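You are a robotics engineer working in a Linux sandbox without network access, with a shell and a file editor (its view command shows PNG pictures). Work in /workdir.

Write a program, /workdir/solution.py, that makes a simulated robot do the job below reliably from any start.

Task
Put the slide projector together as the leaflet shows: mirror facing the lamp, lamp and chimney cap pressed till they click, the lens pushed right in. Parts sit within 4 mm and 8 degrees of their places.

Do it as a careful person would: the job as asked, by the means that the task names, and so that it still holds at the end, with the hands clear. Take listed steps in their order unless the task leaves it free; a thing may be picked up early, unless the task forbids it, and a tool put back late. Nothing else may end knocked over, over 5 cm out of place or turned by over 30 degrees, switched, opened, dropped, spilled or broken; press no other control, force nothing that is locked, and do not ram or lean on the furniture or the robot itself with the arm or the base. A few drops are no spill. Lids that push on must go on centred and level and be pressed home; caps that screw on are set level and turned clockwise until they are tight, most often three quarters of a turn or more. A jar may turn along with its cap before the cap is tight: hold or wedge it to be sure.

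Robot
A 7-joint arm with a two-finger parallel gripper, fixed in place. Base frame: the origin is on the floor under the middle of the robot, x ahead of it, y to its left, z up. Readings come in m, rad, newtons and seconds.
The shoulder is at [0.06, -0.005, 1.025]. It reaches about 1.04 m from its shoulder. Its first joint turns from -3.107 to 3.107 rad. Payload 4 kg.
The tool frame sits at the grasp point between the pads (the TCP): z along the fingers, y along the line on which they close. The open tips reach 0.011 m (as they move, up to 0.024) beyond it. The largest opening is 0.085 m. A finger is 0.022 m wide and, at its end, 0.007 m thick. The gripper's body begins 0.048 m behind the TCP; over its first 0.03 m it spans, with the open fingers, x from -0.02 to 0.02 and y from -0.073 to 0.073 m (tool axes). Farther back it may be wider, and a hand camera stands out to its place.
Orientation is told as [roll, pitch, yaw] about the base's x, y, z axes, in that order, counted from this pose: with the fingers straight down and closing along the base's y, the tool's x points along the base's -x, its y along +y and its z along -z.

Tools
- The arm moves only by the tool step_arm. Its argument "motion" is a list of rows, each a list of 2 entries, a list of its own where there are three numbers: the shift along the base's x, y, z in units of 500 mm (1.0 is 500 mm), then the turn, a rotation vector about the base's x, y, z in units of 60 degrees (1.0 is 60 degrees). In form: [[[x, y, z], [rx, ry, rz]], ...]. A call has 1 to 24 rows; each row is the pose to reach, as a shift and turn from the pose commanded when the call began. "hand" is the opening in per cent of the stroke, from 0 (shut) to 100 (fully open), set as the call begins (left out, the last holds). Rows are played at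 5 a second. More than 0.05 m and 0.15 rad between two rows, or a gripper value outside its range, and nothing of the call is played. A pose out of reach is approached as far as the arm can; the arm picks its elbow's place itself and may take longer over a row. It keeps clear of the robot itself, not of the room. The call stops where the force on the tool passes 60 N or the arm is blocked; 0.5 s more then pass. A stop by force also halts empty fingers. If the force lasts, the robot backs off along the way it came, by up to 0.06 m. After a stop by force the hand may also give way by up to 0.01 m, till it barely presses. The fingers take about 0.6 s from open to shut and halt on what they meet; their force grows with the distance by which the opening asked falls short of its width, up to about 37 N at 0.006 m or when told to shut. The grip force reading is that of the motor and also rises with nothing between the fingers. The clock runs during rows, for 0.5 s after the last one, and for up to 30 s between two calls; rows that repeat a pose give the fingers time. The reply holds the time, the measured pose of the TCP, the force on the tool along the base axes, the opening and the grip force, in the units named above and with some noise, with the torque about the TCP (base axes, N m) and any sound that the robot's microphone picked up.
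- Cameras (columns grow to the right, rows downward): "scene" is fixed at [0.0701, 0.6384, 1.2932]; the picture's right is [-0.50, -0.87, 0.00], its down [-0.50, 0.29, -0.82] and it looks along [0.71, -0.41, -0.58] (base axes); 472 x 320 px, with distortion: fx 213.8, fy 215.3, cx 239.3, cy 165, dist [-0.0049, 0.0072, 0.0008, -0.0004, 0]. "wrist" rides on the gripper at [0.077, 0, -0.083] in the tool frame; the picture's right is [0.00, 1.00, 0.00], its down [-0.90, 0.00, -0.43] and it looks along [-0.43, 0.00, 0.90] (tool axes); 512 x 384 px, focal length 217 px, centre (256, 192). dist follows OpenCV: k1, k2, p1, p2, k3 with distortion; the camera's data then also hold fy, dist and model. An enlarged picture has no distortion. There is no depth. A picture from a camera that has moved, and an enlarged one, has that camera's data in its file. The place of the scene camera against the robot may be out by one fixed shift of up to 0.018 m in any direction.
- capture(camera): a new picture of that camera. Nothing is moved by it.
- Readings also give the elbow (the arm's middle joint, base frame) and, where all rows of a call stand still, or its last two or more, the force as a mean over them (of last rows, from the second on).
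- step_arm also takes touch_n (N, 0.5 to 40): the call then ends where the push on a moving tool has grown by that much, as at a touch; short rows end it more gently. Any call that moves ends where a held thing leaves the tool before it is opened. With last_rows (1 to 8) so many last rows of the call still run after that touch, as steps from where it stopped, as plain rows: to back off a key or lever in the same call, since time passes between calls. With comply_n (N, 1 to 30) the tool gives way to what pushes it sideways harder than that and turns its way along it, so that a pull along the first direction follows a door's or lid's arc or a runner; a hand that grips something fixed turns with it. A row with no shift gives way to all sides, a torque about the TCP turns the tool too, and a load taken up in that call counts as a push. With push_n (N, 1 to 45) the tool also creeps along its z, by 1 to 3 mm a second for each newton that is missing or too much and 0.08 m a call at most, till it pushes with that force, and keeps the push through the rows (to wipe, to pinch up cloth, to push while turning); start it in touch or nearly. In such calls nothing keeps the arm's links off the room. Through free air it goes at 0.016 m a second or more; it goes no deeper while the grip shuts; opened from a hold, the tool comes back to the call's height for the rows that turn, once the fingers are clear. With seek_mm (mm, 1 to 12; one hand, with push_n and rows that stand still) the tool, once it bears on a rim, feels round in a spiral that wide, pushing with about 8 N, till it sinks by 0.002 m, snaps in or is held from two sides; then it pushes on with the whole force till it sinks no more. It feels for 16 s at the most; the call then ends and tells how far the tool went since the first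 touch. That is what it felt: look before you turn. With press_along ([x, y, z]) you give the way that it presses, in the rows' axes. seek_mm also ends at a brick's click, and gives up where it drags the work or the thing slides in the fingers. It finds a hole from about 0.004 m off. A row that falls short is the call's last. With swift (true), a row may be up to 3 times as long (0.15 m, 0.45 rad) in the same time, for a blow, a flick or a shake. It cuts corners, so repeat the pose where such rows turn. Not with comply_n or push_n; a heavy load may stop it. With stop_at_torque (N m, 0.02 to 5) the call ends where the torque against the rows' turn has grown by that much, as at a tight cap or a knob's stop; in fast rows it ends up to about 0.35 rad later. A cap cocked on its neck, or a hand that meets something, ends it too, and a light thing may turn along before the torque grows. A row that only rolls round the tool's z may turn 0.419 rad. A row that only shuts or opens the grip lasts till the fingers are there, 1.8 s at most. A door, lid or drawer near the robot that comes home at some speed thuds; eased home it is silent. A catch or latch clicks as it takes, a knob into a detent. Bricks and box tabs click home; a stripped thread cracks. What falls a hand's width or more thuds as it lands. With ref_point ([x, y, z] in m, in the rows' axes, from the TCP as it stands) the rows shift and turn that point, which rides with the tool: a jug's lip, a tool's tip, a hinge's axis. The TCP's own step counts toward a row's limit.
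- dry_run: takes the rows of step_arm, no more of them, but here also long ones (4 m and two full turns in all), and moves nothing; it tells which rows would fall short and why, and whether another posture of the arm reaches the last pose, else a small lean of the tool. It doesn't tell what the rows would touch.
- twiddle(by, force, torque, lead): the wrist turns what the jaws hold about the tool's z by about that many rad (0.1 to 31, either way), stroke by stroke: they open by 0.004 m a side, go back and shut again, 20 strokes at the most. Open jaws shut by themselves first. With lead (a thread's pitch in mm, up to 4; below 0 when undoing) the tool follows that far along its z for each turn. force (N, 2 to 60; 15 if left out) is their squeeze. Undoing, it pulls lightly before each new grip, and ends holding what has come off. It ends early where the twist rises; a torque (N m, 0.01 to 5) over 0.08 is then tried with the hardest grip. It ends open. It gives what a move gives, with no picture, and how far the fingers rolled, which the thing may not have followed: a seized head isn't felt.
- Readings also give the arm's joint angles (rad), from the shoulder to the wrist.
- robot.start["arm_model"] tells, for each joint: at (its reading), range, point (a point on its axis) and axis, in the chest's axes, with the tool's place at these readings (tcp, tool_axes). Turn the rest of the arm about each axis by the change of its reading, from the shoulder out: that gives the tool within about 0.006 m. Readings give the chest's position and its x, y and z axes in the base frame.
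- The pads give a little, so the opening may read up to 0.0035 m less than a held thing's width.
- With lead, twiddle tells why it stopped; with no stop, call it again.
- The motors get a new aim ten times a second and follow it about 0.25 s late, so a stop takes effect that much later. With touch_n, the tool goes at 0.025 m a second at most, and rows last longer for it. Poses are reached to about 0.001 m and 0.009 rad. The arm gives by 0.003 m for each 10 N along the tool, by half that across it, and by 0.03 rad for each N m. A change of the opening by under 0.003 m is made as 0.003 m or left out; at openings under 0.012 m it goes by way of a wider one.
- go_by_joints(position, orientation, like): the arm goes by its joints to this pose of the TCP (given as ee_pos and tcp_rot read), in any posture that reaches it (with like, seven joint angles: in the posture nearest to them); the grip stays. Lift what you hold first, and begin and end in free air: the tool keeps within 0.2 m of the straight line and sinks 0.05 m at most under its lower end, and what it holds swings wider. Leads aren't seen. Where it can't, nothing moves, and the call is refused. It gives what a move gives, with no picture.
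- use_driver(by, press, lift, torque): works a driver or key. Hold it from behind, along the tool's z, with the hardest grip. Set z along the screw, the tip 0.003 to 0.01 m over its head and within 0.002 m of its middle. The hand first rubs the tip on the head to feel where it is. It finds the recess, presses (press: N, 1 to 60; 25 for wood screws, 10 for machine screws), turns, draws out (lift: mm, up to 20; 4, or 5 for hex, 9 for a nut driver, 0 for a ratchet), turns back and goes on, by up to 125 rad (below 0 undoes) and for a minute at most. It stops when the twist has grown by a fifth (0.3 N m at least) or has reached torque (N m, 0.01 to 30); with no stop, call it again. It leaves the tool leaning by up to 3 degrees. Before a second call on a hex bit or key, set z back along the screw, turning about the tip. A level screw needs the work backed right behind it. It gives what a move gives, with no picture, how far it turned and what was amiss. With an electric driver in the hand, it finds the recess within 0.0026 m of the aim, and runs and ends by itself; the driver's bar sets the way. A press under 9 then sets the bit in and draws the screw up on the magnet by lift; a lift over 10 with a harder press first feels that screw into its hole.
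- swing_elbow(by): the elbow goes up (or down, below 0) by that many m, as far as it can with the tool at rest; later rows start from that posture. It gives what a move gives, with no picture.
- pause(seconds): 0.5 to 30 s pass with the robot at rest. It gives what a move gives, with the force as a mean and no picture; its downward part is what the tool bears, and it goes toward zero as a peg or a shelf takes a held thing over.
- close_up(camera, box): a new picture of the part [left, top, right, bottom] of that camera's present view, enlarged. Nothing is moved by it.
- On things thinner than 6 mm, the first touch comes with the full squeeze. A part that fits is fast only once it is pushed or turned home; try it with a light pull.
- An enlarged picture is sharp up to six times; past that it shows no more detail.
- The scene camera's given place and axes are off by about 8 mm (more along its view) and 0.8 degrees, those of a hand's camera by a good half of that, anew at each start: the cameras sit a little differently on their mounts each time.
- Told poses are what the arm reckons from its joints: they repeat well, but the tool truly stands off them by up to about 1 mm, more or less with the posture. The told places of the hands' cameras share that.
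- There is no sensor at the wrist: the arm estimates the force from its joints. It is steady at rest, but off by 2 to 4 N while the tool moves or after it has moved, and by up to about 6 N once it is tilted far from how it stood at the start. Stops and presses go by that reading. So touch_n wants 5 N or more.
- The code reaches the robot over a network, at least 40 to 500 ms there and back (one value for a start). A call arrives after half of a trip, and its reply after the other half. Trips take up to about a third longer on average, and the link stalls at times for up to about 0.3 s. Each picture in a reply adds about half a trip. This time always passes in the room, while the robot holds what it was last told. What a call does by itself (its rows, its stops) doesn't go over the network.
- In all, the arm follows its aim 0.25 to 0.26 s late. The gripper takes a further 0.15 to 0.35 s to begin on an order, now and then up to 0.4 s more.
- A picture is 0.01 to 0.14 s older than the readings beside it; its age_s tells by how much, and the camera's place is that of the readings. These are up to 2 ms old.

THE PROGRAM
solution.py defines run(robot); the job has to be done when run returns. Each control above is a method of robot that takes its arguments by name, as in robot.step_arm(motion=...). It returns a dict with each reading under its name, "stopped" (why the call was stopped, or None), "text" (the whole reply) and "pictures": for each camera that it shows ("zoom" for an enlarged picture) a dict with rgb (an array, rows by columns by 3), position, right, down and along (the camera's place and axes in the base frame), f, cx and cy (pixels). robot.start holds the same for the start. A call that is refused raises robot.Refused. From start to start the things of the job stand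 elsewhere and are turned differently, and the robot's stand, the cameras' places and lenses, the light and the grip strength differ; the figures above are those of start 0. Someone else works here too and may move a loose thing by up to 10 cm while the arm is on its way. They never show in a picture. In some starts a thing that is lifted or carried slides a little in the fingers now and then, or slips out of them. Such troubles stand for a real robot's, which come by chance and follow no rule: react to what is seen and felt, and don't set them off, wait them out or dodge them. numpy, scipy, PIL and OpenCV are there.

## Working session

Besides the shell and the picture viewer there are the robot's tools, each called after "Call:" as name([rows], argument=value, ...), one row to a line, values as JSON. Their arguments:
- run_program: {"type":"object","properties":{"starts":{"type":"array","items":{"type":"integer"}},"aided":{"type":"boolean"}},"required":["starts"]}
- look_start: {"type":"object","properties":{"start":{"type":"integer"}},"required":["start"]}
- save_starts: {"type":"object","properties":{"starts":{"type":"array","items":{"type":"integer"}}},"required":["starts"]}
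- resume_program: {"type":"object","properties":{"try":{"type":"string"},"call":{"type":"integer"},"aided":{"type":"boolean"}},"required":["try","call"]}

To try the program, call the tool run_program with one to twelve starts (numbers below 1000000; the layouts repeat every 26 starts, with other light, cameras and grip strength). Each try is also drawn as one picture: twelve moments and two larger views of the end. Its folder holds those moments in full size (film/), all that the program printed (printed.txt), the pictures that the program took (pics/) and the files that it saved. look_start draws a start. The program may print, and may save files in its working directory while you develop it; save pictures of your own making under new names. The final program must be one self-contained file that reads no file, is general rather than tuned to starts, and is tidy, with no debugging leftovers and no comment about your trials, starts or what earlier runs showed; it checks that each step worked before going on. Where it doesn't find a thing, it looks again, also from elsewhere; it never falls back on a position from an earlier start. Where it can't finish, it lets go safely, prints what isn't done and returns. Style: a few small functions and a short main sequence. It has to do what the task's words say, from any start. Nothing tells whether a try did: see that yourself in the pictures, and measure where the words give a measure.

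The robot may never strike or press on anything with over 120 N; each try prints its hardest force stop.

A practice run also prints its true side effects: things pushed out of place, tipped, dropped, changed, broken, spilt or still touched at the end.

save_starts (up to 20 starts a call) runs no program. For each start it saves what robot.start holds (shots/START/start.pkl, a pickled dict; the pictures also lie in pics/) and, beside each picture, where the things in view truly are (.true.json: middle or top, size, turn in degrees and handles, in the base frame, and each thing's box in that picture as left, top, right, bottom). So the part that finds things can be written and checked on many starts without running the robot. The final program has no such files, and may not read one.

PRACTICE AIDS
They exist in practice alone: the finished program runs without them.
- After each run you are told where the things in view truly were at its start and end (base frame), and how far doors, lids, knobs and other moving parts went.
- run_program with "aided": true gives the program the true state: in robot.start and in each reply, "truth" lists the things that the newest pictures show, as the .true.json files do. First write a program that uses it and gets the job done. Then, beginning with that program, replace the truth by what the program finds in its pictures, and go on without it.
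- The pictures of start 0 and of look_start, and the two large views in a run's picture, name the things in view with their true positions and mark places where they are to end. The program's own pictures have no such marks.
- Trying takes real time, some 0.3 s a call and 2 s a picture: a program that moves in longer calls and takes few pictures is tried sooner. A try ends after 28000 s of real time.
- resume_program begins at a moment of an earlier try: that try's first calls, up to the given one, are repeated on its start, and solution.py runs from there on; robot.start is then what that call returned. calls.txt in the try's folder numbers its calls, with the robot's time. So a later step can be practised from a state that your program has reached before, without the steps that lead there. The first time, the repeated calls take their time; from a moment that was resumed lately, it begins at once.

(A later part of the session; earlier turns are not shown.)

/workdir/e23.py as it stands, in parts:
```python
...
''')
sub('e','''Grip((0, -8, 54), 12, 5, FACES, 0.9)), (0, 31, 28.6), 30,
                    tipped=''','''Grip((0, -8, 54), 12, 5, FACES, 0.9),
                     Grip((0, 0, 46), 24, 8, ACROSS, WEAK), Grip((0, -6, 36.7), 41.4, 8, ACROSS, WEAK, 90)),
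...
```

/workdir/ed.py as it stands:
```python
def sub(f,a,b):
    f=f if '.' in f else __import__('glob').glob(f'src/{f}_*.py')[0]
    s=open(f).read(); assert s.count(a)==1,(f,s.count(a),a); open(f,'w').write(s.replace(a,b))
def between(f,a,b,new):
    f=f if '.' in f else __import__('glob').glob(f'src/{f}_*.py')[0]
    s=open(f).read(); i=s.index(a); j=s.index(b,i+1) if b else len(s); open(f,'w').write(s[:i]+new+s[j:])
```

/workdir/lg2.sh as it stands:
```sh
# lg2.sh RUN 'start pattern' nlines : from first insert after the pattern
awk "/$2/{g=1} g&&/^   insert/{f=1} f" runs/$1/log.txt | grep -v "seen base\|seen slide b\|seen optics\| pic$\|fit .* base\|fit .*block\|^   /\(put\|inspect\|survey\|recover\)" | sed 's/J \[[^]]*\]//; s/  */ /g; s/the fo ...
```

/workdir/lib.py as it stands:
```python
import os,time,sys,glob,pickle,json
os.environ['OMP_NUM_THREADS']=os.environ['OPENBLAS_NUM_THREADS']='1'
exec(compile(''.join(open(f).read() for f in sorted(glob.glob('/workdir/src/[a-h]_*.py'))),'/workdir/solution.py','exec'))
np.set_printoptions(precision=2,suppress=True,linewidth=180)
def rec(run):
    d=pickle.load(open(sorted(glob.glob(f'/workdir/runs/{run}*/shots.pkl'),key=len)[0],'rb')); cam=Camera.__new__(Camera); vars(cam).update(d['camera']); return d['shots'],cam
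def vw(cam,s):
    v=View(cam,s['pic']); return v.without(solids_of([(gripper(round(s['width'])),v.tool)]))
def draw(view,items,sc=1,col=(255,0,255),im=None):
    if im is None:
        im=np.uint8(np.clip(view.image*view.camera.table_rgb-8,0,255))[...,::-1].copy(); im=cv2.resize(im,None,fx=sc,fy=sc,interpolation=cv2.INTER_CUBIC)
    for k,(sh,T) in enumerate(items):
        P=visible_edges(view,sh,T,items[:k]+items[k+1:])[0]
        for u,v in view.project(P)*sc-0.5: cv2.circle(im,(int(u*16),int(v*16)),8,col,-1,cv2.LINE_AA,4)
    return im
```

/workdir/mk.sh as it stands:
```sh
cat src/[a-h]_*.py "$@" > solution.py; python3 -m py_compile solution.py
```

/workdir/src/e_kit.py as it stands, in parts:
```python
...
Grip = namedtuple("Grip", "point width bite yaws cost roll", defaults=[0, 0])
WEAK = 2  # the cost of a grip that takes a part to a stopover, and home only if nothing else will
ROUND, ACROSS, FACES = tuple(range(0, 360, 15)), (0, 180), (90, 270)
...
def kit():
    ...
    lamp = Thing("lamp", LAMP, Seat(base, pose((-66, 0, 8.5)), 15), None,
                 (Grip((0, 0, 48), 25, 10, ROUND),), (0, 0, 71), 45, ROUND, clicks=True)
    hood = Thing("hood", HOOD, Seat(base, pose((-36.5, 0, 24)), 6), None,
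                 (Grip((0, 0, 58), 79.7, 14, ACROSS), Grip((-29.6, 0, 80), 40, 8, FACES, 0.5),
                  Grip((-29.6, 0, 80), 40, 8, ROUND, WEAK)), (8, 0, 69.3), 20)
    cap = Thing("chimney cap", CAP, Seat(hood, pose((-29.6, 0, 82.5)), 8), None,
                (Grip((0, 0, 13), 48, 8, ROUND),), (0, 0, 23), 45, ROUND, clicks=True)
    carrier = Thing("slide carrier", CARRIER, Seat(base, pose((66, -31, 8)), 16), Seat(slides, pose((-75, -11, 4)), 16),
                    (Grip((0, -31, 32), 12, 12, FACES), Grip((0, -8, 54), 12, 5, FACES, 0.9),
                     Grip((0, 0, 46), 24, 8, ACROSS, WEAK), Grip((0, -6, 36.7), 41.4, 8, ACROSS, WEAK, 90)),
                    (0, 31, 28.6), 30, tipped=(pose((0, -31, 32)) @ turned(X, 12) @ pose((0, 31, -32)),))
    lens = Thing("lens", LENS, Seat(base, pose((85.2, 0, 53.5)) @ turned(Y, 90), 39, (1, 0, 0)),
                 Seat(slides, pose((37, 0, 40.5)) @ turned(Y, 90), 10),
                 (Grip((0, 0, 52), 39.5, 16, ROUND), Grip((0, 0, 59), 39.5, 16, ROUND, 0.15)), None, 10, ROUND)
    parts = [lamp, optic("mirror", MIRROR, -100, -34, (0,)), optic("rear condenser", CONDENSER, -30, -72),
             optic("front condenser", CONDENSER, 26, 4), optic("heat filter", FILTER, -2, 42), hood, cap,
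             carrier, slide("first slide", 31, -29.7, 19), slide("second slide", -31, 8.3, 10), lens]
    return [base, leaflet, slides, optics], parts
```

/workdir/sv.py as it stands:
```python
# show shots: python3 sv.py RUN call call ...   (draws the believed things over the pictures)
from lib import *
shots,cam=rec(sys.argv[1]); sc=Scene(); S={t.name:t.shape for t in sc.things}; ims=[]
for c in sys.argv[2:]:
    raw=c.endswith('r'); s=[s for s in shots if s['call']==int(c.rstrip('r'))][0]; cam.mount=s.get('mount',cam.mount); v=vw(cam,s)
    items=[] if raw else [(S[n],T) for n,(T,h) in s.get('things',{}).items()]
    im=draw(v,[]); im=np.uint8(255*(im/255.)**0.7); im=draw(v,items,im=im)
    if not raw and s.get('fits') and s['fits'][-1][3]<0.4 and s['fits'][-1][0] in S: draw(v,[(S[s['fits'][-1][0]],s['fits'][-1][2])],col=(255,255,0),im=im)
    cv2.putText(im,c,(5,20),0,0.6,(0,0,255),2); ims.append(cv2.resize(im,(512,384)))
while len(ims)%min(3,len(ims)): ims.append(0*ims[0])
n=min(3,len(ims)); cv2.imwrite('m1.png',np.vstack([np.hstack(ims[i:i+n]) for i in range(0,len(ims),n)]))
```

Call:
run_program(starts=[4,13,15,20,24,7], aided=true)

```text
start 4: the program ran to its end; ended at 501 s after 200 calls; force stops 0; side effects: sp cowl on the floor; picture: runs/043_start4/film.png
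truly, at the start (base frame, m): projector base middle [0.529, 0.025, 0.782], turned 150.0 degrees; lamp mirror middle [0.513, 0.425, 0.779], turned -124.0 degrees; condenser lens middle [0.534, 0.457, 0.779], turned -124.0 degrees; heat filter middle [0.47, 0.362, 0.779], turned -124.0 degrees; condenser lens middle [0.492, 0.394, 0.779], turned -124.0 degrees; lamp hood middle [0.646, 0.315, 0.785], turned 86.0 degrees; slide carrier middle [0.536, -0.204, 0.773], turned -119.0 degrees; mountain slide middle [0.523, -0.25, 0.769], turned -119.0 degrees; mountain slide middle [0.505, -0.283, 0.769], turned -119.0 degrees; projection lens middle [0.477, -0.333, 0.781], turned -119.0 degrees; projector lamp middle [0.488, 0.226, 0.752], turned 112.0 degrees; chimney cap middle [0.726, -0.047, 0.751], turned 163.0 degrees; slide block middle [0.509, -0.275, 0.754], turned -119.0 degrees
truly, at the end (base frame, m): projector base middle [0.577, 0.075, 0.782], turned 147.0 degrees; lamp mirror middle [0.513, 0.425, 0.779], turned -124.0 degrees; condenser lens middle [0.534, 0.457, 0.779], turned -124.0 degrees; heat filter middle [0.47, 0.362, 0.779], turned -124.0 degrees; condenser lens middle [0.492, 0.394, 0.779], turned -124.0 degrees; lamp hood middle [0.608, 0.055, 0.809], turned 147.0 degrees; slide carrier middle [0.559, -0.045, 0.746], turned 46.0 degrees; mountain slide middle [0.523, -0.249, 0.769], turned -119.0 degrees; mountain slide middle [0.505, -0.282, 0.769], turned -119.0 degrees; projection lens middle [0.477, -0.333, 0.781], turned -119.0 degrees; projector lamp middle [0.488, 0.226, 0.752], turned 112.0 degrees; slide block middle [0.509, -0.275, 0.754], turned -119.0 degrees
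failed ['chimney cap', 'slide carrier']

start 13: the program ran to its end; ended at 434 s after 173 calls; force stops 0; side effects: none; picture: runs/043_start13/film.png
truly, at the start (base frame, m): projector base middle [0.585, 0.061, 0.782], turned -92.0 degrees; lamp mirror middle [0.462, 0.38, 0.779], turned -88.0 degrees; condenser lens middle [0.461, 0.418, 0.779], turned -88.0 degrees; heat filter middle [0.465, 0.304, 0.779], turned -88.0 degrees; condenser lens middle [0.464, 0.342, 0.779], turned -88.0 degrees; lamp hood middle [0.763, 0.326, 0.785], turned -112.0 degrees; slide carrier middle [0.507, -0.249, 0.773], turned -84.0 degrees; mountain slide middle [0.523, -0.293, 0.769], turned -84.0 degrees; mountain slide middle [0.527, -0.331, 0.769], turned -84.0 degrees; projection lens middle [0.533, -0.388, 0.781], turned -84.0 degrees; projector lamp middle [0.617, 0.228, 0.753], turned -83.0 degrees; chimney cap middle [0.51, -0.132, 0.751], turned 87.0 degrees; optics block middle [0.463, 0.346, 0.75], turned -88.0 degrees
truly, at the end (base frame, m): projector base middle [0.585, 0.061, 0.782], turned -92.0 degrees; lamp mirror middle [0.462, 0.38, 0.779], turned -88.0 degrees; condenser lens middle [0.461, 0.418, 0.779], turned -88.0 degrees; heat filter middle [0.465, 0.304, 0.779], turned -88.0 degrees; condenser lens middle [0.464, 0.342, 0.779], turned -88.0 degrees; lamp hood middle [0.586, 0.098, 0.809], turned -92.0 degrees; slide carrier middle [0.537, -0.144, 0.746], turned 1.0 degrees; mountain slide middle [0.523, -0.292, 0.769], turned -84.0 degrees; mountain slide middle [0.527, -0.33, 0.769], turned -84.0 degrees; projection lens middle [0.533, -0.388, 0.781], turned -84.0 degrees; projector lamp middle [0.617, 0.228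, 0.753], turned -83.0 degrees; chimney cap middle [0.587, 0.127, 0.858], turned -23.0 degrees; slide block middle [0.526, -0.322, 0.754], turned -84.0 degrees
failed ['slide carrier']

start 15: the program ran to its end; ended at 393 s after 153 calls; force stops 0; side effects: none; picture: runs/043_start15/film.png
truly, at the start (base frame, m): projector base middle [0.484, -0.002, 0.782], turned -87.0 degrees; lamp mirror middle [0.5, 0.342, 0.779], turned -113.0 degrees; condenser lens middle [0.515, 0.377, 0.779], turned -113.0 degrees; heat filter middle [0.47, 0.272, 0.779], turned -113.0 degrees; condenser lens middle [0.485, 0.307, 0.779], turned -113.0 degrees; lamp hood middle [0.711, 0.152, 0.785], turned -6.0 degrees; slide carrier middle [0.489, -0.29, 0.773], turned -77.0 degrees; mountain slide middle [0.51, -0.332, 0.769], turned -77.0 degrees; mountain slide middle [0.519, -0.369, 0.769], turned -77.0 degrees; projection lens middle [0.532, -0.424, 0.781], turned -77.0 degrees; projector lamp middle [0.508, 0.169, 0.753], turned 76.0 degrees; chimney cap middle [0.73, -0.252, 0.751], turned -24.0 degrees; slide block middle [0.517, -0.36, 0.754], turned -77.0 degrees
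truly, at the end (base frame, m): projector base middle [0.484, -0.002, 0.782], turned -87.0 degrees; lamp mirror middle [0.5, 0.342, 0.779], turned -113.0 degrees; condenser lens middle [0.515, 0.377, 0.779], turned -113.0 degrees; heat filter middle [0.47, 0.272, 0.779], turned -113.0 degrees; condenser lens middle [0.485, 0.307, 0.779], turned -113.0 degrees; lamp hood middle [0.482, 0.035, 0.809], turned -87.0 degrees; slide carrier middle [0.712, -0.033, 0.746], turned 72.0 degrees; mountain slide middle [0.51, -0.331, 0.769], turned -77.0 degrees; mountain slide middle [0.519, -0.368, 0.769], turned -77.0 degrees; projection lens middle [0.532, -0.424, 0.781], turned -77.0 degrees; projector lamp middle [0.508, 0.169, 0.753], turned 76.0 degrees; chimney cap middle [0.48, 0.064, 0.858], turned 117.0 degrees
failed ['slide carrier']

start 20: the program ran to its end; ended at 380 s after 165 calls; force stops 0; side effects: none; picture: runs/043_start20/film.png
truly, at the start (base frame, m): projector base middle [0.509, -0.006, 0.782], turned 73.0 degrees; lamp mirror middle [0.462, 0.407, 0.779], turned -65.0 degrees; condenser lens middle [0.446, 0.442, 0.779], turned -65.0 degrees; heat filter middle [0.494, 0.338, 0.779], turned -65.0 degrees; condenser lens middle [0.478, 0.373, 0.779], turned -65.0 degrees; lamp hood middle [0.688, 0.267, 0.785], turned -117.0 degrees; slide carrier middle [0.608, -0.268, 0.773], turned -101.0 degrees; mountain slide middle [0.609, -0.315, 0.769], turned -101.0 degrees; mountain slide middle [0.602, -0.352, 0.769], turned -101.0 degrees; projection lens middle [0.591, -0.408, 0.781], turned -101.0 degrees; projector lamp middle [0.477, 0.198, 0.753], turned -157.0 degrees; chimney cap middle [0.656, -0.054, 0.751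], turned -15.0 degrees
truly, at the end (base frame, m): projector base middle [0.509, -0.006, 0.782], turned 73.0 degrees; lamp mirror middle [0.462, 0.407, 0.779], turned -65.0 degrees; condenser lens middle [0.446, 0.442, 0.779], turned -65.0 degrees; heat filter middle [0.494, 0.338, 0.779], turned -65.0 degrees; condenser lens middle [0.478, 0.373, 0.779], turned -65.0 degrees; lamp hood middle [0.498, -0.041, 0.809], turned 73.0 degrees; slide carrier middle [0.66, -0.112, 0.746], turned 44.0 degrees; mountain slide middle [0.609, -0.314, 0.769], turned -101.0 degrees; mountain slide middle [0.602, -0.351, 0.769], turned -101.0 degrees; projection lens middle [0.591, -0.408, 0.781], turned -101.0 degrees; projector lamp middle [0.477, 0.198, 0.753], turned -157.0 degrees; chimney cap middle [0.489, -0.069, 0.858], turned -73.0 degrees; slide block middle [0.604, -0.344, 0.754], turned -101.0 degrees
failed ['slide carrier']

start 24: the program ran to its end; ended at 479 s after 196 calls; force stops 0; side effects: none; picture: runs/043_start24/film.png
truly, at the start (base frame, m): projector base middle [0.591, 0.023, 0.782], turned 27.0 degrees; lamp mirror middle [0.479, 0.342, 0.779], turned -89.0 degrees; condenser lens middle [0.478, 0.38, 0.779], turned -89.0 degrees; heat filter middle [0.481, 0.266, 0.779], turned -89.0 degrees; condenser lens middle [0.48, 0.304, 0.779], turned -89.0 degrees; lamp hood middle [0.77, 0.28, 0.785], turned 173.0 degrees; slide carrier middle [0.622, -0.189, 0.773], turned -115.0 degrees; mountain slide middle [0.613, -0.235, 0.769], turned -115.0 degrees; mountain slide middle [0.597, -0.269, 0.769], turned -115.0 degrees; projection lens middle [0.573, -0.321, 0.781], turned -115.0 degrees; projector lamp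 middle [0.631, 0.243, 0.753], turned 102.0 degrees; chimney cap middle [0.814, -0.197, 0.751], turned 6.0 degrees; optics block middle [0.48, 0.308, 0.75], turned -89.0 degrees; slide block middle [0.6, -0.262, 0.754], turned -115.0 degrees
truly, at the end (base frame, m): projector base middle [0.591, 0.023, 0.782], turned 27.0 degrees; lamp mirror middle [0.479, 0.342, 0.779], turned -89.0 degrees; condenser lens middle [0.478, 0.38, 0.779], turned -89.0 degrees; heat filter middle [0.481, 0.266, 0.779], turned -89.0 degrees; condenser lens middle [0.48, 0.304, 0.779], turned -89.0 degrees; lamp hood middle [0.559, 0.007, 0.809], turned 27.0 degrees; slide carrier middle [0.547, -0.503, 0.746], turned -1.0 degrees; mountain slide middle [0.613, -0.234, 0.769], turned -115.0 degrees; mountain slide middle [0.597, -0.269, 0.769], turned -115.0 degrees; projection lens middle [0.573, -0.321, 0.781], turned -115.0 degrees; projector lamp middle [0.631, 0.243, 0.753], turned 102.0 degrees; chimney cap middle [0.533, -0.007, 0.858], turned -131.0 degrees; slide block middle [0.6, -0.261, 0.754], turned -115.0 degrees
failed ['slide carrier']

start 7: the program ran to its end; ended at 534 s after 211 calls; force stops 0; side effects: none; picture: runs/043_start7/film.png
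truly, at the start (base frame, m): projector base middle [0.577, 0.026, 0.782], turned -89.0 degrees; lamp mirror middle [0.521, 0.454, 0.779], turned -99.0 degrees; condenser lens middle [0.527, 0.492, 0.779], turned -99.0 degrees; heat filter middle [0.508, 0.379, 0.779], turned -99.0 degrees; condenser lens middle [0.514, 0.417, 0.779], turned -99.0 degrees; lamp hood middle [0.743, 0.182, 0.785], turned -20.0 degrees; slide carrier middle [0.537, -0.18, 0.773], turned -80.0 degrees; mountain slide middle [0.555, -0.223, 0.769], turned -80.0 degrees; mountain slide middle [0.562, -0.261, 0.769], turned -80.0 degrees; projection lens middle [0.572, -0.317, 0.781], turned -80.0 degrees; projector lamp middle [0.715, 0.316, 0.753], turned -155.0 degrees; chimney cap middle [0.716, -0.105, 0.751], turned 88.0 degrees; slide block middle [0.56, -0.252, 0.754], turned -80.0 degrees
truly, at the end (base frame, m): projector base middle [0.577, 0.026, 0.782], turned -89.0 degrees; lamp mirror middle [0.521, 0.454, 0.779], turned -99.0 degrees; condenser lens middle [0.527, 0.492, 0.779], turned -99.0 degrees; heat filter middle [0.508, 0.379, 0.779], turned -99.0 degrees; condenser lens middle [0.514, 0.417, 0.779], turned -99.0 degrees; lamp hood middle [0.576, 0.062, 0.809], turned -90.0 degrees; slide carrier middle [0.537, 0.234, 0.746], turned 150.0 degrees; mountain slide middle [0.556, -0.223, 0.769], turned -80.0 degrees; mountain slide middle [0.562, -0.26, 0.769], turned -80.0 degrees; projection lens middle [0.572, -0.317, 0.781], turned -80.0 degrees; projector lamp middle [0.715, 0.316, 0.753], turned -155.0 degrees; chimney cap middle [0.576, 0.091, 0.858], turned 124.0 degrees; optics block middle [0.515, 0.421, 0.75], turned -99.0 degrees
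failed ['slide carrier']
```

```bash
cd /workdir && for s in 13 24; do echo "#### $s"; awk '/DROP slide/{f=1} f' runs/043_start$s/log.txt | grep "plan\|TROUBLE\|find slide c\|hand=0\|hold \|seen slide c\|stopped" | sed 's/J \[[^]]*\]//; s/  */ /g; s/the force on the tool changed.*//' | cut -c1-150 | head -24; done; for s in 4 13 15 20 24 7; do echo "#### $s"; awk '/DROP chim/{f=1} /== slide/{f=0} f' runs/043_start$s/log.txt | grep "plan\|TROUBLE\|find chim" | sed 's/J \[[^]]*\]//; s/  */ /g; s/the force on the tool changed.*//' | cut -c1-120 | head -7; done
```

```text
#### 13
 !! TROUBLE test drop
 #93 225.6s 2 hand=0.0 [ 535.5 -143.6 922.8] [-19. 12. 106.] F [ 2.8 1.9 -2.3] w 0.0 
 find slide carrier 1 True 0.43 level err [ 0.2 -0.6 0. ] yaw -121.6 tilt 90.0/90 23.2s
 plan slide carrier True None 3.4s
 plan slide carrier False (41.4, 2.75, array([-1., 0., -0.]), 'table', np.float64(16.16)) 6.6s
 seen slide carrier err [0.2 0.4 0. ] yaw -121.3 tilt 90.0/90 1.1s
 seen slide carrier err [0.2 0.4 0. ] yaw -120.1 tilt 90.0/90 1.1s
 seen slide carrier err [-0.2 0.2 0. ] yaw -119.5 tilt 90.0/90 1.1s
 #119 309.1s 2 hand=0.0 [ 573.3 -126.4 767. ] [ 0. -0. -73.] F [-0.4 0.3 5.4] w 42.1 
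 hold slide carrier slid [-1.4 0.4 0.9] err [ 0.3 -0.6 0.2] ] yaw -59.6 tilt 90.1/90
 hold slide carrier slid [-1.3 -0.5 1. ] err [ 0.4 0.4 -0.2] 2] yaw 15.1 tilt 89.9/90
 plan slide carrier True None 1.3s
 plan slide carrier False (24, 2.75, array([-0.9, 0. , -0.5]), 'slide block', np.float64(11.41)) 0.3s
 seen slide carrier err [ 0.2 0.4 -0.1] yaw -7.8 tilt 90.0/90 1.1s
 seen slide carrier err [ 0.3 0.5 -0.1] yaw -10.6 tilt 90.0/90 1.1s
 seen slide carrier err [ 0.8 0.1 -0.1] yaw -11.1 tilt 90.0/90 1.3s
 #135 346.6s 3 touch_n=10 [ 558.6 -144.4 776.8] [ 0. -30. -180.] F [2.9 0.7 3. ] w 38.0 stopped in row 3: 
 !! TROUBLE the arm stopped: stopped in row 3: 
 PRINT Trouble: the arm stopped: stopped in row 3: 
 find slide carrier 0 True 0.43 level err [ 0.1 -1.1 -0.1] yaw 24.5 tilt 90.0/90 0.3s
 plan slide carrier True None 1.2s
 plan slide carrier False (24, 2.75, array([-0.9, 0. , -0.5]), 'slide block', np.float64(11.53)) 0.3s
 seen slide carrier err [ 0.3 0.4 -0.1] yaw 10.7 tilt 90.0/90 1.2s
 seen slide carrier err [ 0.3 0.3 -0.1] yaw 2.8 tilt 90.0/90 1.2s
#### 24
 !! TROUBLE test drop
 #108 263.9s 2 hand=0.0 [ 542.5 -493.7 884.2] [ 12. 20. 166.] F [0. 0.1 0. ] w 0.0 
 find slide carrier 1 True 0.46 level err [ 0.2 0.2 -0. ] yaw 17.5 tilt 90.1/90 15.0s
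 plan slide carrier True None 0.3s
 plan slide carrier False (41.4, 2.91, array([ 0.9, 0.5, -0. ]), 'table', np.float64(18.3)) 3.3s
 seen slide carrier err [ 0.5 0.7 -0. ] yaw 18.0 tilt 90.1/90 0.9s
 seen slide carrier err [ 0.5 0.7 -0. ] yaw 18.1 tilt 90.1/90 0.9s
 seen slide carrier err [ 0.1 0.5 -0. ] yaw 17.8 tilt 90.1/90 1.0s
 #134 334.3s 2 hand=0.0 [ 540.4 -560.2 770.3] [ -0. 30. 152.] F [0.5 2. 0.1] w 42.0 
 hold slide carrier slid [-0. 0.2 0.2] err [-0.3 0.3 0.3] 4] yaw 73.0 tilt 90.0/90
 hold slide carrier slid [ 0.6 0.5 -0.1] err [-0.9 -0.1 0.6] yaw -124.3 tilt 89.7/90
 plan slide carrier True None 1.0s
 plan slide carrier False (24, 2.75, array([ 0.5, 0. , -0.9]), 'slide block', np.float64(9.68)) 0.3s
 seen slide carrier err [ 0.1 0.5 -0.1] yaw 7.3 tilt 90.0/90 1.0s
 seen slide carrier err [-0. 0.5 -0.1] yaw 11.6 tilt 90.0/90 1.0s
 seen slide carrier err [-0.1 0.7 -0.1] yaw 14.2 tilt 90.0/90 0.9s
 #153 378.7s 3 touch_n=10 [ 513. -493.8 772.6] [ 0. 61. -180.] F [-0.3 -0.1 2.5] w 38.0 stopped in row 3: 
 !! TROUBLE the arm stopped: stopped in row 3: 
 PRINT Trouble: the arm stopped: stopped in row 3: 
 find slide carrier 0 True 0.45 level err [ 0.7 0.2 -0.1] yaw 42.1 tilt 90.0/90 0.3s
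 plan slide carrier True None 1.1s
 plan slide carrier False (24, 2.75, array([ 0.7, -0. , -0.7]), 'slide block', np.float64(10.43)) 0.3s
 seen slide carrier err [-1. 0.6 -0.1] yaw 34.7 tilt 90.0/90 1.1s
 seen slide carrier err [-1. 0.6 -0.1] yaw 34.2 tilt 90.0/90 1.0s
#### 4
#### 13
#### 15
#### 20
#### 24
 !! TROUBLE test drop
 find chimney cap 1 True 0.49 level err [ 0.2 -0.3 -0.5] yaw 156.3 tilt 0.1/0 19.3s
 plan chimney cap True (48, 0.0, array([ 0., 0., -1.]), 'hood', np.float64(0.0)) 0.2s
#### 7
 !! TROUBLE test drop
 find chimney cap 1 True 0.31 level err [ 0.6 -0. 0.9] yaw -142.1 tilt 180.0/180 17.5s
 plan chimney cap True (48, 0.27999999999999997, array([-0.7, 0. , 0.7]), 'table', np.float64(5.96)) 8.4s
 plan chimney cap True (48, 0.0, array([-0.9, 0. , -0.5]), 'hood', np.float64(1.87)) 0.1s
```

```bash
cd /workdir && grep -n "pic$" runs/043_start13/log.txt | awk '$2=="#134"||$2=="#131"||$2=="#133"||$2=="#132"'; sed -n '/#130 /,/#136 /p' runs/043_start13/log.txt | sed 's/J \[[^]]*\]//' | grep "#" | cut -c1-200; python3 sv.py 043_start13 134r 134; python3 -c "
import cv2; im=cv2.imread('m1.png'); cv2.imwrite('m1.png',cv2.resize(im,None,fx=1.4,fy=1.4,interpolation=cv2.INTER_CUBIC))"
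```

```text
310:  #131 pic
327:  #134 pic
  #130 332.1s 16 [ 556.6 -144.   912.7] [  2. -25. 180.] F [-0.6  1.1 -0.7] w 55.9 
  #131 pic
  #132 337.1s 2 hand=44.5 [ 556.7 -144.   912.9] [  2. -25. 180.] F [-0.7  1.1 -0.7] w 38.0 
  #133 342.6s 4 touch_n=14 [ 557.5 -143.6  799. ] [   0.  -30. -180.] F [0.9 0.8 1.4] w 38.0 
  #134 pic
  #135 346.6s 3 touch_n=10 [ 558.6 -144.4  776.8] [   0.  -30. -180.] F [2.9 0.7 3. ] w 38.0  stopped in row 3: the force on the tool changed by as much as was asked; the commanded pose now lies on th
  #136 348.6s 6 [ 558.8 -144.7  955.9] [  -0.  -24. -180.] F [ 1.6  1.9 -1.7] w 38.0 
```

View /workdir/m1.png

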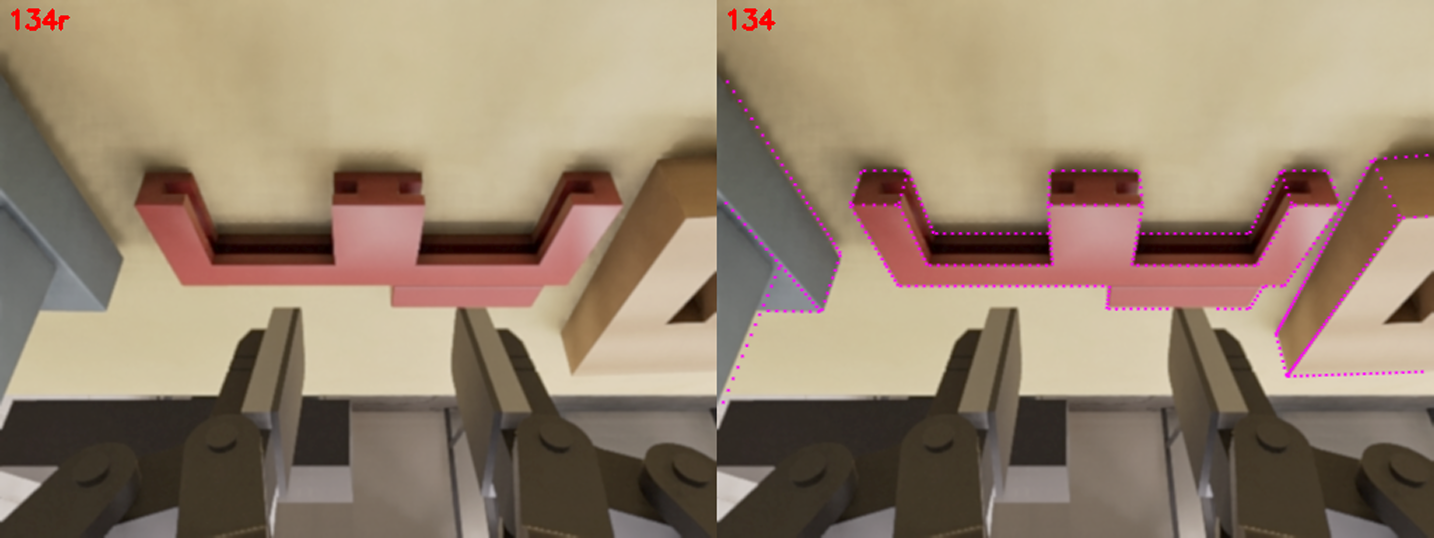

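```bash
cd /workdir && cat > e25.py <<'E'
from ed import *
sub('e','''Grip((0, -8, 54), 12, 5, FACES, 0.9),
                     Grip((0, 0, 46), 24, 8, ACROSS, WEAK), Grip((0, -6, 36.7), 41.4, 8, ACROSS, WEAK, 90)),
                    (0, 31, 28.6), 30, tipped=''','''Grip((0, -8, 54), 12, 5, FACES, 0.9)), (0, 31, 28.6), 30,
                    tipped=''')
E
python3 e25.py && sh mk.sh dbg.py; rm -f runs/0[0-2]*/shots.pkl; df -h /workdir | tail -1
```

```text
/dev/vda        252G   11G   71G  13% /
```

Call:
run_program(starts=[154,164,167,168,169,170,171,172,176,177], aided=true)

```text
start 154: the program ran to its end; ended at 607 s after 263 calls; force stops 0; side effects: none; picture: runs/044_start154/film.png
truly, at the start (base frame, m): projector base middle [0.591, 0.023, 0.782], turned 27.0 degrees; lamp mirror middle [0.479, 0.342, 0.779], turned -89.0 degrees; condenser lens middle [0.478, 0.38, 0.779], turned -89.0 degrees; heat filter middle [0.481, 0.266, 0.779], turned -89.0 degrees; condenser lens middle [0.48, 0.304, 0.779], turned -89.0 degrees; lamp hood middle [0.77, 0.28, 0.785], turned 173.0 degrees; slide carrier middle [0.622, -0.189, 0.773], turned -115.0 degrees; mountain slide middle [0.613, -0.235, 0.769], turned -115.0 degrees; mountain slide middle [0.597, -0.269, 0.769], turned -115.0 degrees; projection lens middle [0.573, -0.321, 0.781], turned -115.0 degrees; projector lamp middle [0.631, 0.243, 0.753], turned 102.0 degrees; chimney cap middle [0.814, -0.197, 0.751], turned 6.0 degrees; optics block middle [0.48, 0.308, 0.75], turned -89.0 degrees
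truly, at the end (base frame, m): projector base middle [0.591, 0.023, 0.782], turned 27.0 degrees; heat filter middle [0.59, 0.022, 0.784], turned 27.0 degrees; condenser lens middle [0.614, 0.035, 0.784], turned 26.0 degrees; lamp hood middle [0.558, 0.007, 0.809], turned 26.0 degrees; slide carrier middle [0.664, 0.024, 0.777], turned 27.0 degrees; mountain slide middle [0.65, 0.052, 0.794], turned 27.0 degrees; mountain slide middle [0.679, -0.003, 0.794], turned 27.0 degrees; projection lens middle [0.693, 0.074, 0.793], turned 27.0 degrees; chimney cap middle [0.532, -0.006, 0.858], turned 29.0 degrees; optics block middle [0.48, 0.308, 0.75], turned -89.0 degrees; slide block middle [0.6, -0.261, 0.754], turned -115.0 degrees

start 164: the program ran to its end; ended at 696 s after 317 calls; force stops 0; side effects: none; picture: runs/044_start164/film.png
truly, at the start (base frame, m): projector base middle [0.713, 0.076, 0.782], turned -98.0 degrees; lamp mirror middle [0.571, 0.328, 0.779], turned -91.0 degrees; condenser lens middle [0.571, 0.366, 0.779], turned -91.0 degrees; heat filter middle [0.57, 0.252, 0.779], turned -91.0 degrees; condenser lens middle [0.57, 0.29, 0.779], turned -91.0 degrees; lamp hood middle [0.803, 0.343, 0.785], turned 52.0 degrees; slide carrier middle [0.579, -0.311, 0.773], turned -74.0 degrees; mountain slide middle [0.602, -0.352, 0.769], turned -74.0 degrees; mountain slide middle [0.613, -0.388, 0.769], turned -74.0 degrees; projection lens middle [0.629, -0.443, 0.781], turned -74.0 degrees; projector lamp middle [0.578, -0.017, 0.753], turned 134.0 degrees; chimney cap middle [0.741, -0.147, 0.751], turned -141.0 degrees; slide block middle [0.61, -0.38, 0.754], turned -74.0 degrees
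truly, at the end (base frame, m): projector base middle [0.713, 0.076, 0.782], turned -98.0 degrees; lamp hood middle [0.718, 0.113, 0.809], turned -98.0 degrees; slide carrier middle [0.673, 0.016, 0.777], turned -98.0 degrees; mountain slide middle [0.703, 0.011, 0.794], turned -98.0 degrees; mountain slide middle [0.643, 0.02, 0.794], turned -97.0 degrees; projection lens middle [0.698, -0.037, 0.793], turned -98.0 degrees; chimney cap middle [0.722, 0.142, 0.858], turned 136.0 degrees; optics block middle [0.57, 0.294, 0.75], turned -91.0 degrees

start 167: the program ran to its end; ended at 688 s after 287 calls; force stops 0; side effects: none; picture: runs/044_start167/film.png
truly, at the start (base frame, m): projector base middle [0.674, -0.033, 0.782], turned 152.0 degrees; lamp mirror middle [0.625, 0.255, 0.779], turned -93.0 degrees; condenser lens middle [0.627, 0.293, 0.779], turned -93.0 degrees; heat filter middle [0.622, 0.179, 0.779], turned -93.0 degrees; condenser lens middle [0.624, 0.217, 0.779], turned -93.0 degrees; lamp hood middle [0.837, 0.358, 0.785], turned 69.0 degrees; slide carrier middle [0.573, -0.208, 0.773], turned -71.0 degrees; mountain slide middle [0.598, -0.247, 0.769], turned -71.0 degrees; mountain slide middle [0.611, -0.283, 0.769], turned -71.0 degrees; projection lens middle [0.63, -0.337, 0.781], turned -71.0 degrees; projector lamp middle [0.744, 0.169, 0.753], turned 76.0 degrees; chimney cap middle [0.795, -0.232, 0.751], turned -75.0 degrees; optics block middle [0.624, 0.221, 0.75], turned -93.0 degrees
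truly, at the end (base frame, m): projector base middle [0.674, -0.033, 0.782], turned 152.0 degrees; condenser lens middle [0.651, -0.02, 0.784], turned 152.0 degrees; lamp hood middle [0.707, -0.05, 0.809], turned 152.0 degrees; slide carrier middle [0.63, 0.026, 0.777], turned 152.0 degrees; mountain slide middle [0.616, -0.001, 0.794], turned 152.0 degrees; mountain slide middle [0.645, 0.054, 0.794], turned 152.0 degrees; projection lens middle [0.573, 0.022, 0.793], turned 152.0 degrees; chimney cap middle [0.732, -0.064, 0.858], turned -49.0 degrees; optics block middle [0.623, 0.221, 0.75], turned -93.0 degrees; slide block middle [0.608, -0.274, 0.754], turned -71.0 degrees

start 168: the program ran to its end; ended at 718 s after 273 calls; force stops 0; side effects: none; picture: runs/044_start168/film.png
truly, at the start (base frame, m): projector base middle [0.57, -0.029, 0.782], turned -56.0 degrees; lamp mirror middle [0.482, 0.277, 0.779], turned -86.0 degrees; condenser lens middle [0.48, 0.315, 0.779], turned -86.0 degrees; heat filter middle [0.487, 0.201, 0.779], turned -86.0 degrees; condenser lens middle [0.484, 0.239, 0.779], turned -86.0 degrees; lamp hood middle [0.722, 0.288, 0.785], turned 125.0 degrees; slide carrier middle [0.516, -0.248, 0.773], turned -107.0 degrees; mountain slide middle [0.513, -0.294, 0.769], turned -107.0 degrees; mountain slide middle [0.502, -0.331, 0.769], turned -107.0 degrees; projection lens middle [0.484, -0.385, 0.781], turned -107.0 degrees; projector lamp middle [0.587, 0.318, 0.753], turned 13.0 degrees; chimney cap middle [0.684, -0.234, 0.751], turned 123.0 degrees; optics block middle [0.484, 0.243, 0.75], turned -86.0 degrees
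truly, at the end (base frame, m): projector base middle [0.545, -0.096, 0.782], turned -58.0 degrees; heat filter middle [0.545, -0.094, 0.784], turned -58.0 degrees; condenser lens middle [0.56, -0.118, 0.784], turned -58.0 degrees; lamp hood middle [0.526, -0.065, 0.809], turned -58.0 degrees; slide carrier middle [0.555, -0.169, 0.777], turned -58.0 degrees; mountain slide middle [0.581, -0.153, 0.794], turned -58.0 degrees; mountain slide middle [0.528, -0.186, 0.794], turned -58.0 degrees; projection lens middle [0.606, -0.193, 0.793], turned -58.0 degrees; chimney cap middle [0.511, -0.04, 0.858], turned -73.0 degrees; slide block middle [0.504, -0.322, 0.754], turned -108.0 degrees

start 169: the program ran to its end; ended at 1143 s after 446 calls; force stops 0; side effects: none; picture: runs/044_start169/film.png
truly, at the start (base frame, m): projector base middle [0.585, 0.061, 0.782], turned -92.0 degrees; lamp mirror middle [0.462, 0.38, 0.779], turned -88.0 degrees; condenser lens middle [0.461, 0.418, 0.779], turned -88.0 degrees; heat filter middle [0.465, 0.304, 0.779], turned -88.0 degrees; condenser lens middle [0.464, 0.342, 0.779], turned -88.0 degrees; lamp hood middle [0.763, 0.326, 0.785], turned -112.0 degrees; slide carrier middle [0.507, -0.249, 0.773], turned -84.0 degrees; mountain slide middle [0.523, -0.293, 0.769], turned -84.0 degrees; mountain slide middle [0.527, -0.331, 0.769], turned -84.0 degrees; projection lens middle [0.533, -0.388, 0.781], turned -84.0 degrees; projector lamp middle [0.617, 0.228, 0.753], turned -83.0 degrees; chimney cap middle [0.51, -0.132, 0.751], turned 87.0 degrees; optics block middle [0.463, 0.346, 0.75], turned -88.0 degrees
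truly, at the end (base frame, m): projector base middle [0.585, 0.061, 0.782], turned -92.0 degrees; heat filter middle [0.585, 0.063, 0.784], turned -92.0 degrees; condenser lens middle [0.585, 0.035, 0.784], turned -92.0 degrees; lamp hood middle [0.587, 0.098, 0.809], turned -92.0 degrees; slide carrier middle [0.552, -0.005, 0.777], turned -92.0 degrees; mountain slide middle [0.583, -0.006, 0.794], turned -92.0 degrees; mountain slide middle [0.522, -0.003, 0.794], turned -92.0 degrees; projection lens middle [0.581, -0.053, 0.793], turned -92.0 degrees; chimney cap middle [0.587, 0.128, 0.858], turned -25.0 degrees; projector leaflet middle [0.864, -0.02, 0.873], turned -91.0 degrees; optics block middle [0.464, 0.346, 0.75], turned -88.0 degrees

start 170: the program ran to its end; ended at 947 s after 347 calls; force stops 0; side effects: none; picture: runs/044_start170/film.png
truly, at the start (base frame, m): projector base middle [0.566, 0.15, 0.782], turned -33.0 degrees; lamp mirror middle [0.536, 0.445, 0.779], turned -98.0 degrees; condenser lens middle [0.541, 0.483, 0.779], turned -98.0 degrees; heat filter middle [0.526, 0.37, 0.779], turned -98.0 degrees; condenser lens middle [0.531, 0.407, 0.779], turned -98.0 degrees; lamp hood middle [0.785, 0.461, 0.785], turned -77.0 degrees; slide carrier middle [0.565, -0.186, 0.773], turned -104.0 degrees; mountain slide middle [0.564, -0.232, 0.769], turned -104.0 degrees; mountain slide middle [0.555, -0.269, 0.769], turned -104.0 degrees; projection lens middle [0.541, -0.325, 0.781], turned -104.0 degrees; projector lamp middle [0.422, 0.351, 0.753], turned -134.0 degrees; chimney cap middle [0.506, -0.017, 0.751], turned 97.0 degrees; slide block middle [0.557, -0.261, 0.754], turned -104.0 degrees
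truly, at the end (base frame, m): projector base middle [0.566, 0.151, 0.782], turned -33.0 degrees; heat filter middle [0.565, 0.152, 0.784], turned -33.0 degrees; condenser lens middle [0.588, 0.137, 0.784], turned -32.0 degrees; lamp hood middle [0.535, 0.171, 0.809], turned -33.0 degrees; slide carrier middle [0.604, 0.089, 0.777], turned -33.0 degrees; mountain slide middle [0.62, 0.115, 0.794], turned -33.0 degrees; mountain slide middle [0.587, 0.063, 0.794], turned -33.0 degrees; projection lens middle [0.662, 0.09, 0.793], turned -33.0 degrees; chimney cap middle [0.51, 0.187, 0.858], turned -161.0 degrees; optics block middle [0.531, 0.411, 0.75], turned -98.0 degrees

start 171: the program ran to its end; ended at 668 s after 305 calls; force stops 0; side effects: none; picture: runs/044_start171/film.png
truly, at the start (base frame, m): projector base middle [0.484, -0.002, 0.782], turned -87.0 degrees; lamp mirror middle [0.5, 0.342, 0.779], turned -113.0 degrees; condenser lens middle [0.515, 0.377, 0.779], turned -113.0 degrees; heat filter middle [0.47, 0.272, 0.779], turned -113.0 degrees; condenser lens middle [0.485, 0.307, 0.779], turned -113.0 degrees; lamp hood middle [0.711, 0.152, 0.785], turned -6.0 degrees; slide carrier middle [0.489, -0.29, 0.773], turned -77.0 degrees; mountain slide middle [0.51, -0.332, 0.769], turned -77.0 degrees; mountain slide middle [0.519, -0.369, 0.769], turned -77.0 degrees; projection lens middle [0.532, -0.425, 0.781], turned -77.0 degrees; projector lamp middle [0.508, 0.169, 0.753], turned 76.0 degrees; chimney cap middle [0.73, -0.252, 0.751], turned -24.0 degrees; slide block middle [0.517, -0.36, 0.754], turned -77.0 degrees
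truly, at the end (base frame, m): projector base middle [0.485, -0.001, 0.782], turned -87.0 degrees; lamp hood middle [0.483, 0.036, 0.809], turned -87.0 degrees; slide carrier middle [0.457, -0.069, 0.777], turned -87.0 degrees; mountain slide middle [0.488, -0.067, 0.794], turned -87.0 degrees; mountain slide middle [0.427, -0.07, 0.794], turned 93.0 degrees; projection lens middle [0.491, -0.115, 0.793], turned -87.0 degrees; chimney cap middle [0.481, 0.065, 0.858], turned 105.0 degrees

start 172: the program ran to its end; ended at 811 s after 335 calls; force stops 0; side effects: none; picture: runs/044_start172/film.png
truly, at the start (base frame, m): projector base middle [0.608, 0.042, 0.782], turned 31.0 degrees; lamp mirror middle [0.504, 0.348, 0.779], turned -75.0 degrees; condenser lens middle [0.494, 0.385, 0.779], turned -75.0 degrees; heat filter middle [0.523, 0.275, 0.779], turned -75.0 degrees; condenser lens middle [0.513, 0.311, 0.779], turned -75.0 degrees; lamp hood middle [0.773, 0.326, 0.785], turned 162.0 degrees; slide carrier middle [0.703, -0.277, 0.773], turned -112.0 degrees; mountain slide middle [0.696, -0.323, 0.769], turned -112.0 degrees; mountain slide middle [0.682, -0.358, 0.769], turned -112.0 degrees; projection lens middle [0.66, -0.412, 0.781], turned -112.0 degrees; projector lamp middle [0.637, 0.268, 0.753], turned 162.0 degrees; chimney cap middle [0.782, -0.138, 0.751], turned 33.0 degrees
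truly, at the end (base frame, m): projector base middle [0.608, 0.042, 0.782], turned 31.0 degrees; lamp hood middle [0.578, 0.023, 0.809], turned 31.0 degrees; slide carrier middle [0.673, -0.207, 0.755], turned -104.0 degrees; mountain slide middle [0.697, -0.323, 0.769], turned -112.0 degrees; mountain slide middle [0.682, -0.358, 0.769], turned -112.0 degrees; projection lens middle [0.661, -0.412, 0.781], turned -112.0 degrees; chimney cap middle [0.553, 0.008, 0.858], turned -72.0 degrees; slide block middle [0.685, -0.35, 0.754], turned -112.0 degrees

start 176: the program ran to its end; ended at 616 s after 277 calls; force stops 0; side effects: none; picture: runs/044_start176/film.png
truly, at the start (base frame, m): projector base middle [0.509, -0.006, 0.782], turned 73.0 degrees; lamp mirror middle [0.462, 0.407, 0.779], turned -65.0 degrees; condenser lens middle [0.446, 0.442, 0.779], turned -65.0 degrees; heat filter middle [0.494, 0.338, 0.779], turned -65.0 degrees; condenser lens middle [0.478, 0.373, 0.779], turned -65.0 degrees; lamp hood middle [0.688, 0.267, 0.785], turned -117.0 degrees; slide carrier middle [0.608, -0.268, 0.773], turned -101.0 degrees; mountain slide middle [0.609, -0.315, 0.769], turned -101.0 degrees; mountain slide middle [0.602, -0.352, 0.769], turned -101.0 degrees; projection lens middle [0.591, -0.408, 0.781], turned -101.0 degrees; projector lamp middle [0.477, 0.198, 0.753], turned -157.0 degrees; chimney cap middle [0.656, -0.054, 0.751], turned -15.0 degrees; slide block middle [0.604, -0.343, 0.754], turned -101.0 degrees
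truly, at the end (base frame, m): projector base middle [0.509, -0.006, 0.782], turned 73.0 degrees; heat filter middle [0.509, -0.008, 0.784], turned 73.0 degrees; condenser lens middle [0.516, 0.019, 0.784], turned 73.0 degrees; lamp hood middle [0.499, -0.041, 0.809], turned 73.0 degrees; slide carrier middle [0.557, 0.048, 0.777], turned 73.0 degrees; mountain slide middle [0.527, 0.057, 0.794], turned 73.0 degrees; mountain slide middle [0.586, 0.039, 0.794], turned 73.0 degrees; projection lens middle [0.541, 0.103, 0.793], turned 73.0 degrees; chimney cap middle [0.49, -0.069, 0.858], turned 0.0 degrees

start 177: the program ran to its end; ended at 1060 s after 374 calls; force stops 0; side effects: none; picture: runs/044_start177/film.png
truly, at the start (base frame, m): projector base middle [0.616, 0.111, 0.782], turned 127.0 degrees; lamp mirror middle [0.539, 0.406, 0.779], turned -99.0 degrees; condenser lens middle [0.545, 0.444, 0.779], turned -99.0 degrees; heat filter middle [0.528, 0.331, 0.779], turned -99.0 degrees; condenser lens middle [0.534, 0.369, 0.779], turned -99.0 degrees; lamp hood middle [0.811, 0.243, 0.785], turned 87.0 degrees; slide carrier middle [0.5, -0.129, 0.773], turned -74.0 degrees; mountain slide middle [0.524, -0.169, 0.769], turned -74.0 degrees; mountain slide middle [0.534, -0.206, 0.769], turned -74.0 degrees; projection lens middle [0.551, -0.261, 0.781], turned -74.0 degrees; projector lamp middle [0.636, 0.396, 0.753], turned -61.0 degrees; chimney cap middle [0.779, -0.13, 0.751], turned 91.0 degrees; slide block middle [0.532, -0.197, 0.754], turned -74.0 degrees
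truly, at the end (base frame, m): projector base middle [0.616, 0.111, 0.782], turned 127.0 degrees; condenser lens middle [0.6, 0.132, 0.784], turned 127.0 degrees; lamp hood middle [0.638, 0.081, 0.809], turned 127.0 degrees; slide carrier middle [0.601, 0.183, 0.777], turned 127.0 degrees; mountain slide middle [0.576, 0.164, 0.794], turned 127.0 degrees; mountain slide middle [0.533, -0.205, 0.776], turned -74.0 degrees; projection lens middle [0.551, -0.261, 0.781], turned -73.0 degrees; chimney cap middle [0.656, 0.058, 0.858], turned 44.0 degrees; slide block middle [0.532, -0.197, 0.754], turned -73.0 degrees
```

```bash
cd /workdir && python3 cm.py 044 | sed -E 's/ lamp\.[0-9]+\([0-3],[0-3]°\)//g' | cut -c1-1300
```

```text
## start154 lamp: 12* rear cond: 1 heat filt: 12 hood: 12 chim cap: 123* slid carr: 1 slid.70(5,5°) slid.60(6,9°) seco slid: 1 lens:  slid.57(8,10°) END 880s
## start164 lamp: 1* mirr: base.27(0,0°) heat filt: 123[0.8,1.9,0.6] hood: PLAN> opti.00(0,0°) !!the optics block is not where it was!! hood: PLAN>  hood.73(6,1°)<slid[0.3,0.5,5.4]err[-0.2,-0.2,0.3]> hood.74(6,1°)<slid[0.2,0.4,5.1]err[-0.1,-0.1,0.6]> chim cap: 12* slid carr: S slid.58(6,4°) firs slid: [0.8,1.7,1.1] seco slid: seco.53(6,0°)<slid[0.3,1.5,7.4]err[0.7,-1.5,-1.3]> seco.52(6,0°)<slid[0.3,0.4,6.7]err[0.5,-0.3,-0.6]> lens: !!row 10: the held thing left the tool!! lens: lens.08(0,0°) lens.08(0,0°) lens.08(0,0°) lens.08(0,0°) lens.08(0,0°) lens.08(0,0°)  lens.62(4,2°) slid.27(0,1°) END 1049s
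## start167 lamp: PLAN>  123*[0.2,-1.6,0.2] heat filt: 12 f:hood-.00 hood: 12 chim cap: 123* slid carr: 1 firs slid: S1 seco slid: S seco.62(10,1°) lens:  END 1046s
## start168 lamp: base.13(0,0°) !!the base is not where it was!! lamp: S1123* heat filt: 1 f:hood-.00 hood: 12 chim cap: 123* slid carr:  f:slidbloc+.19 slid.27(2,1°) firs slid: firs.25(1,0°) S lens:  f:slidbloc-.12 f:slidbloc-.06 END 1047s
## start169 lamp:<slid[-3.4,-0.3,-0.1]err[1.7,-0.2,0.5]><slid[-3.3,0.6,-0.3]err[1.5,-1.1,0.8]> 12* mirr: [1.8,-0.2,2.8] rear cond: 123 fron cond: 123 heat filt: 1 hood: 12 chim cap: 123* slid carr:<slid[-3.1,-2.0,-0.0]err[1.8,1.6,-0.4]><slid[-3.3,-1.2,-0.5]err[1.6,0.7,0.7]> S1 slid.50(3,5°) slid.57(7,11°) slid.60(7,12°) !!the slide carrier sits askew!! slid carr: S1 slid.56(11,11°) slid.28(0,1°) slid.56(5,1°) !!the slide carrier sits askew!! slid carr:<slid[-3.1,-1.4,-1.5]err[0.5,0.6,1.5]><slid[-3.3,-1.6,-2.1]err[1.1,0.7,1.9]> S1 slid.29(1,0°) slid.26(0,0°) !!the slide carrier sits askew!! slid carr: S1 slid.27(0,0°) slid.29(0,0°) slid.56(4,1°) !!the slide carrier sits askew!! slid carr: S firs slid:<slid[-3.1,-1.7,-0.4]err[3.0,1.4,-0.7]><slid[-3.1,-1.3,-0.9]err[3.0,1.1,-1.0]> seco slid: 1 lens:  slid.29(1,1°) END 1513s
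## start170 lamp: !!row 5: the held thing left the tool!! lamp:*thud !!row 6: the held thing left the tool!! lamp: lamp.41(8,5°) 12* mirr: 12 heat filt: 123 hood: hood.59(6,4°)<slid[1.8,0.8,4.3]err[0.1,-1.0,-0.2]> hood.59(4,1°)<slid[2.6,-0.0,4.2]err[-0.7,-0.0,-0.9]> 12 chim cap: 123* slid carr: !!row 5: the held thing left the tool!! slid carr:  slid.60(7,9°) lens:  END 1245s
## start171 f:base+.17 lamp: 12*[0.2,-2.9,0.0] fron cond: fron.63(6,0°)<slid[1.4,0.1,6.2]err[-1.1,0.1,0.1]> fron.64(6,1°)<slid[0.8,0.0,6.5]err[0.4,0.1,-0.4]> heat filt: heat.74(5,1°)<slid[-0.8,0.6,4.9]err[-0.6,-0.3,0.5]> heat.65(5,1°)<slid[-0.9,0.7,4.5]err[-0.1,-0.5,0.4]> 12 chim cap: 12* slid carr: 1 seco slid: !!row 4: the held thing left the tool!! seco slid: PLAN- PLAN> lens:  END 1013s
## start172 lamp: !!the lamp lies the other way round!! lamp: 123* rear cond: !!row 5: the held thing left the tool!! heat filt: 12 hood: hood.48(9,1°)<slid[-3.0,0.5,9.5]err[-0.4,0.0,-1.2]> hood.49(8,1°)<slid[-3.2,0.4,9.3]err[-0.2,0.2,-1.1]> 12 chim cap: 12* slid carr: slid.13(1,0°) !!the slide block is not where it was!! slid carr: slid.13(0,0°) !!the slide block is not where it was!! slid carr: slid.15(0,0°) !!the slide block is not where it was!! !!row 16: the held thing left the tool!! f:slidcarr-.13 !!the slide carrier is not in sight!! f:slidcarr-.11 !!the slide carrier is not in sight!! f:slidcarr-.13 !!the slide carrier is not in sight!! f:slidcarr-.12 !!the slide carrier is not in sight!! !!it failed too often!! END 1171s
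## start176 lamp: PLAN>  12*[1.5,-1.6,2.1] rear cond: rear.59(4,0°)<slid[-0.3,0.7,3.5]err[0.0,-0.3,0.4]> rear.61(4,0°) heat filt: 1 chim cap: 12* slid carr: 1 slid.71(4,8°) lens:  END 918s
## start177 lamp: 12*[0.5,-2.2,0.9] heat filt: opti.28(0,0°) 12 f:slidbloc+.18 f:chimcap+.17 hood: chim.46(4,2°) 1 chim cap: * f:slidbloc+.17 slid carr: 1[1.7,-1.1,2.1] slid.29(0,0°) seco slid: seco.23(1,0°) S !!the second slide does not go in!! f:optibloc+.19 seco slid: seco.25(0,0°) seco.26(0,0°) S !!the second slide does not go in!! seco slid: seco.23(1,0°) seco.27(1,0°) S !!the second slide does not go in!! f:optibloc+.17 seco slid: PLAN- PLAN- !!the second slide cannot be brought home from !! seco slid: PLAN- PLAN- !!the second slide cannot be brought home from !! !!it failed too often!! END 1527s
```

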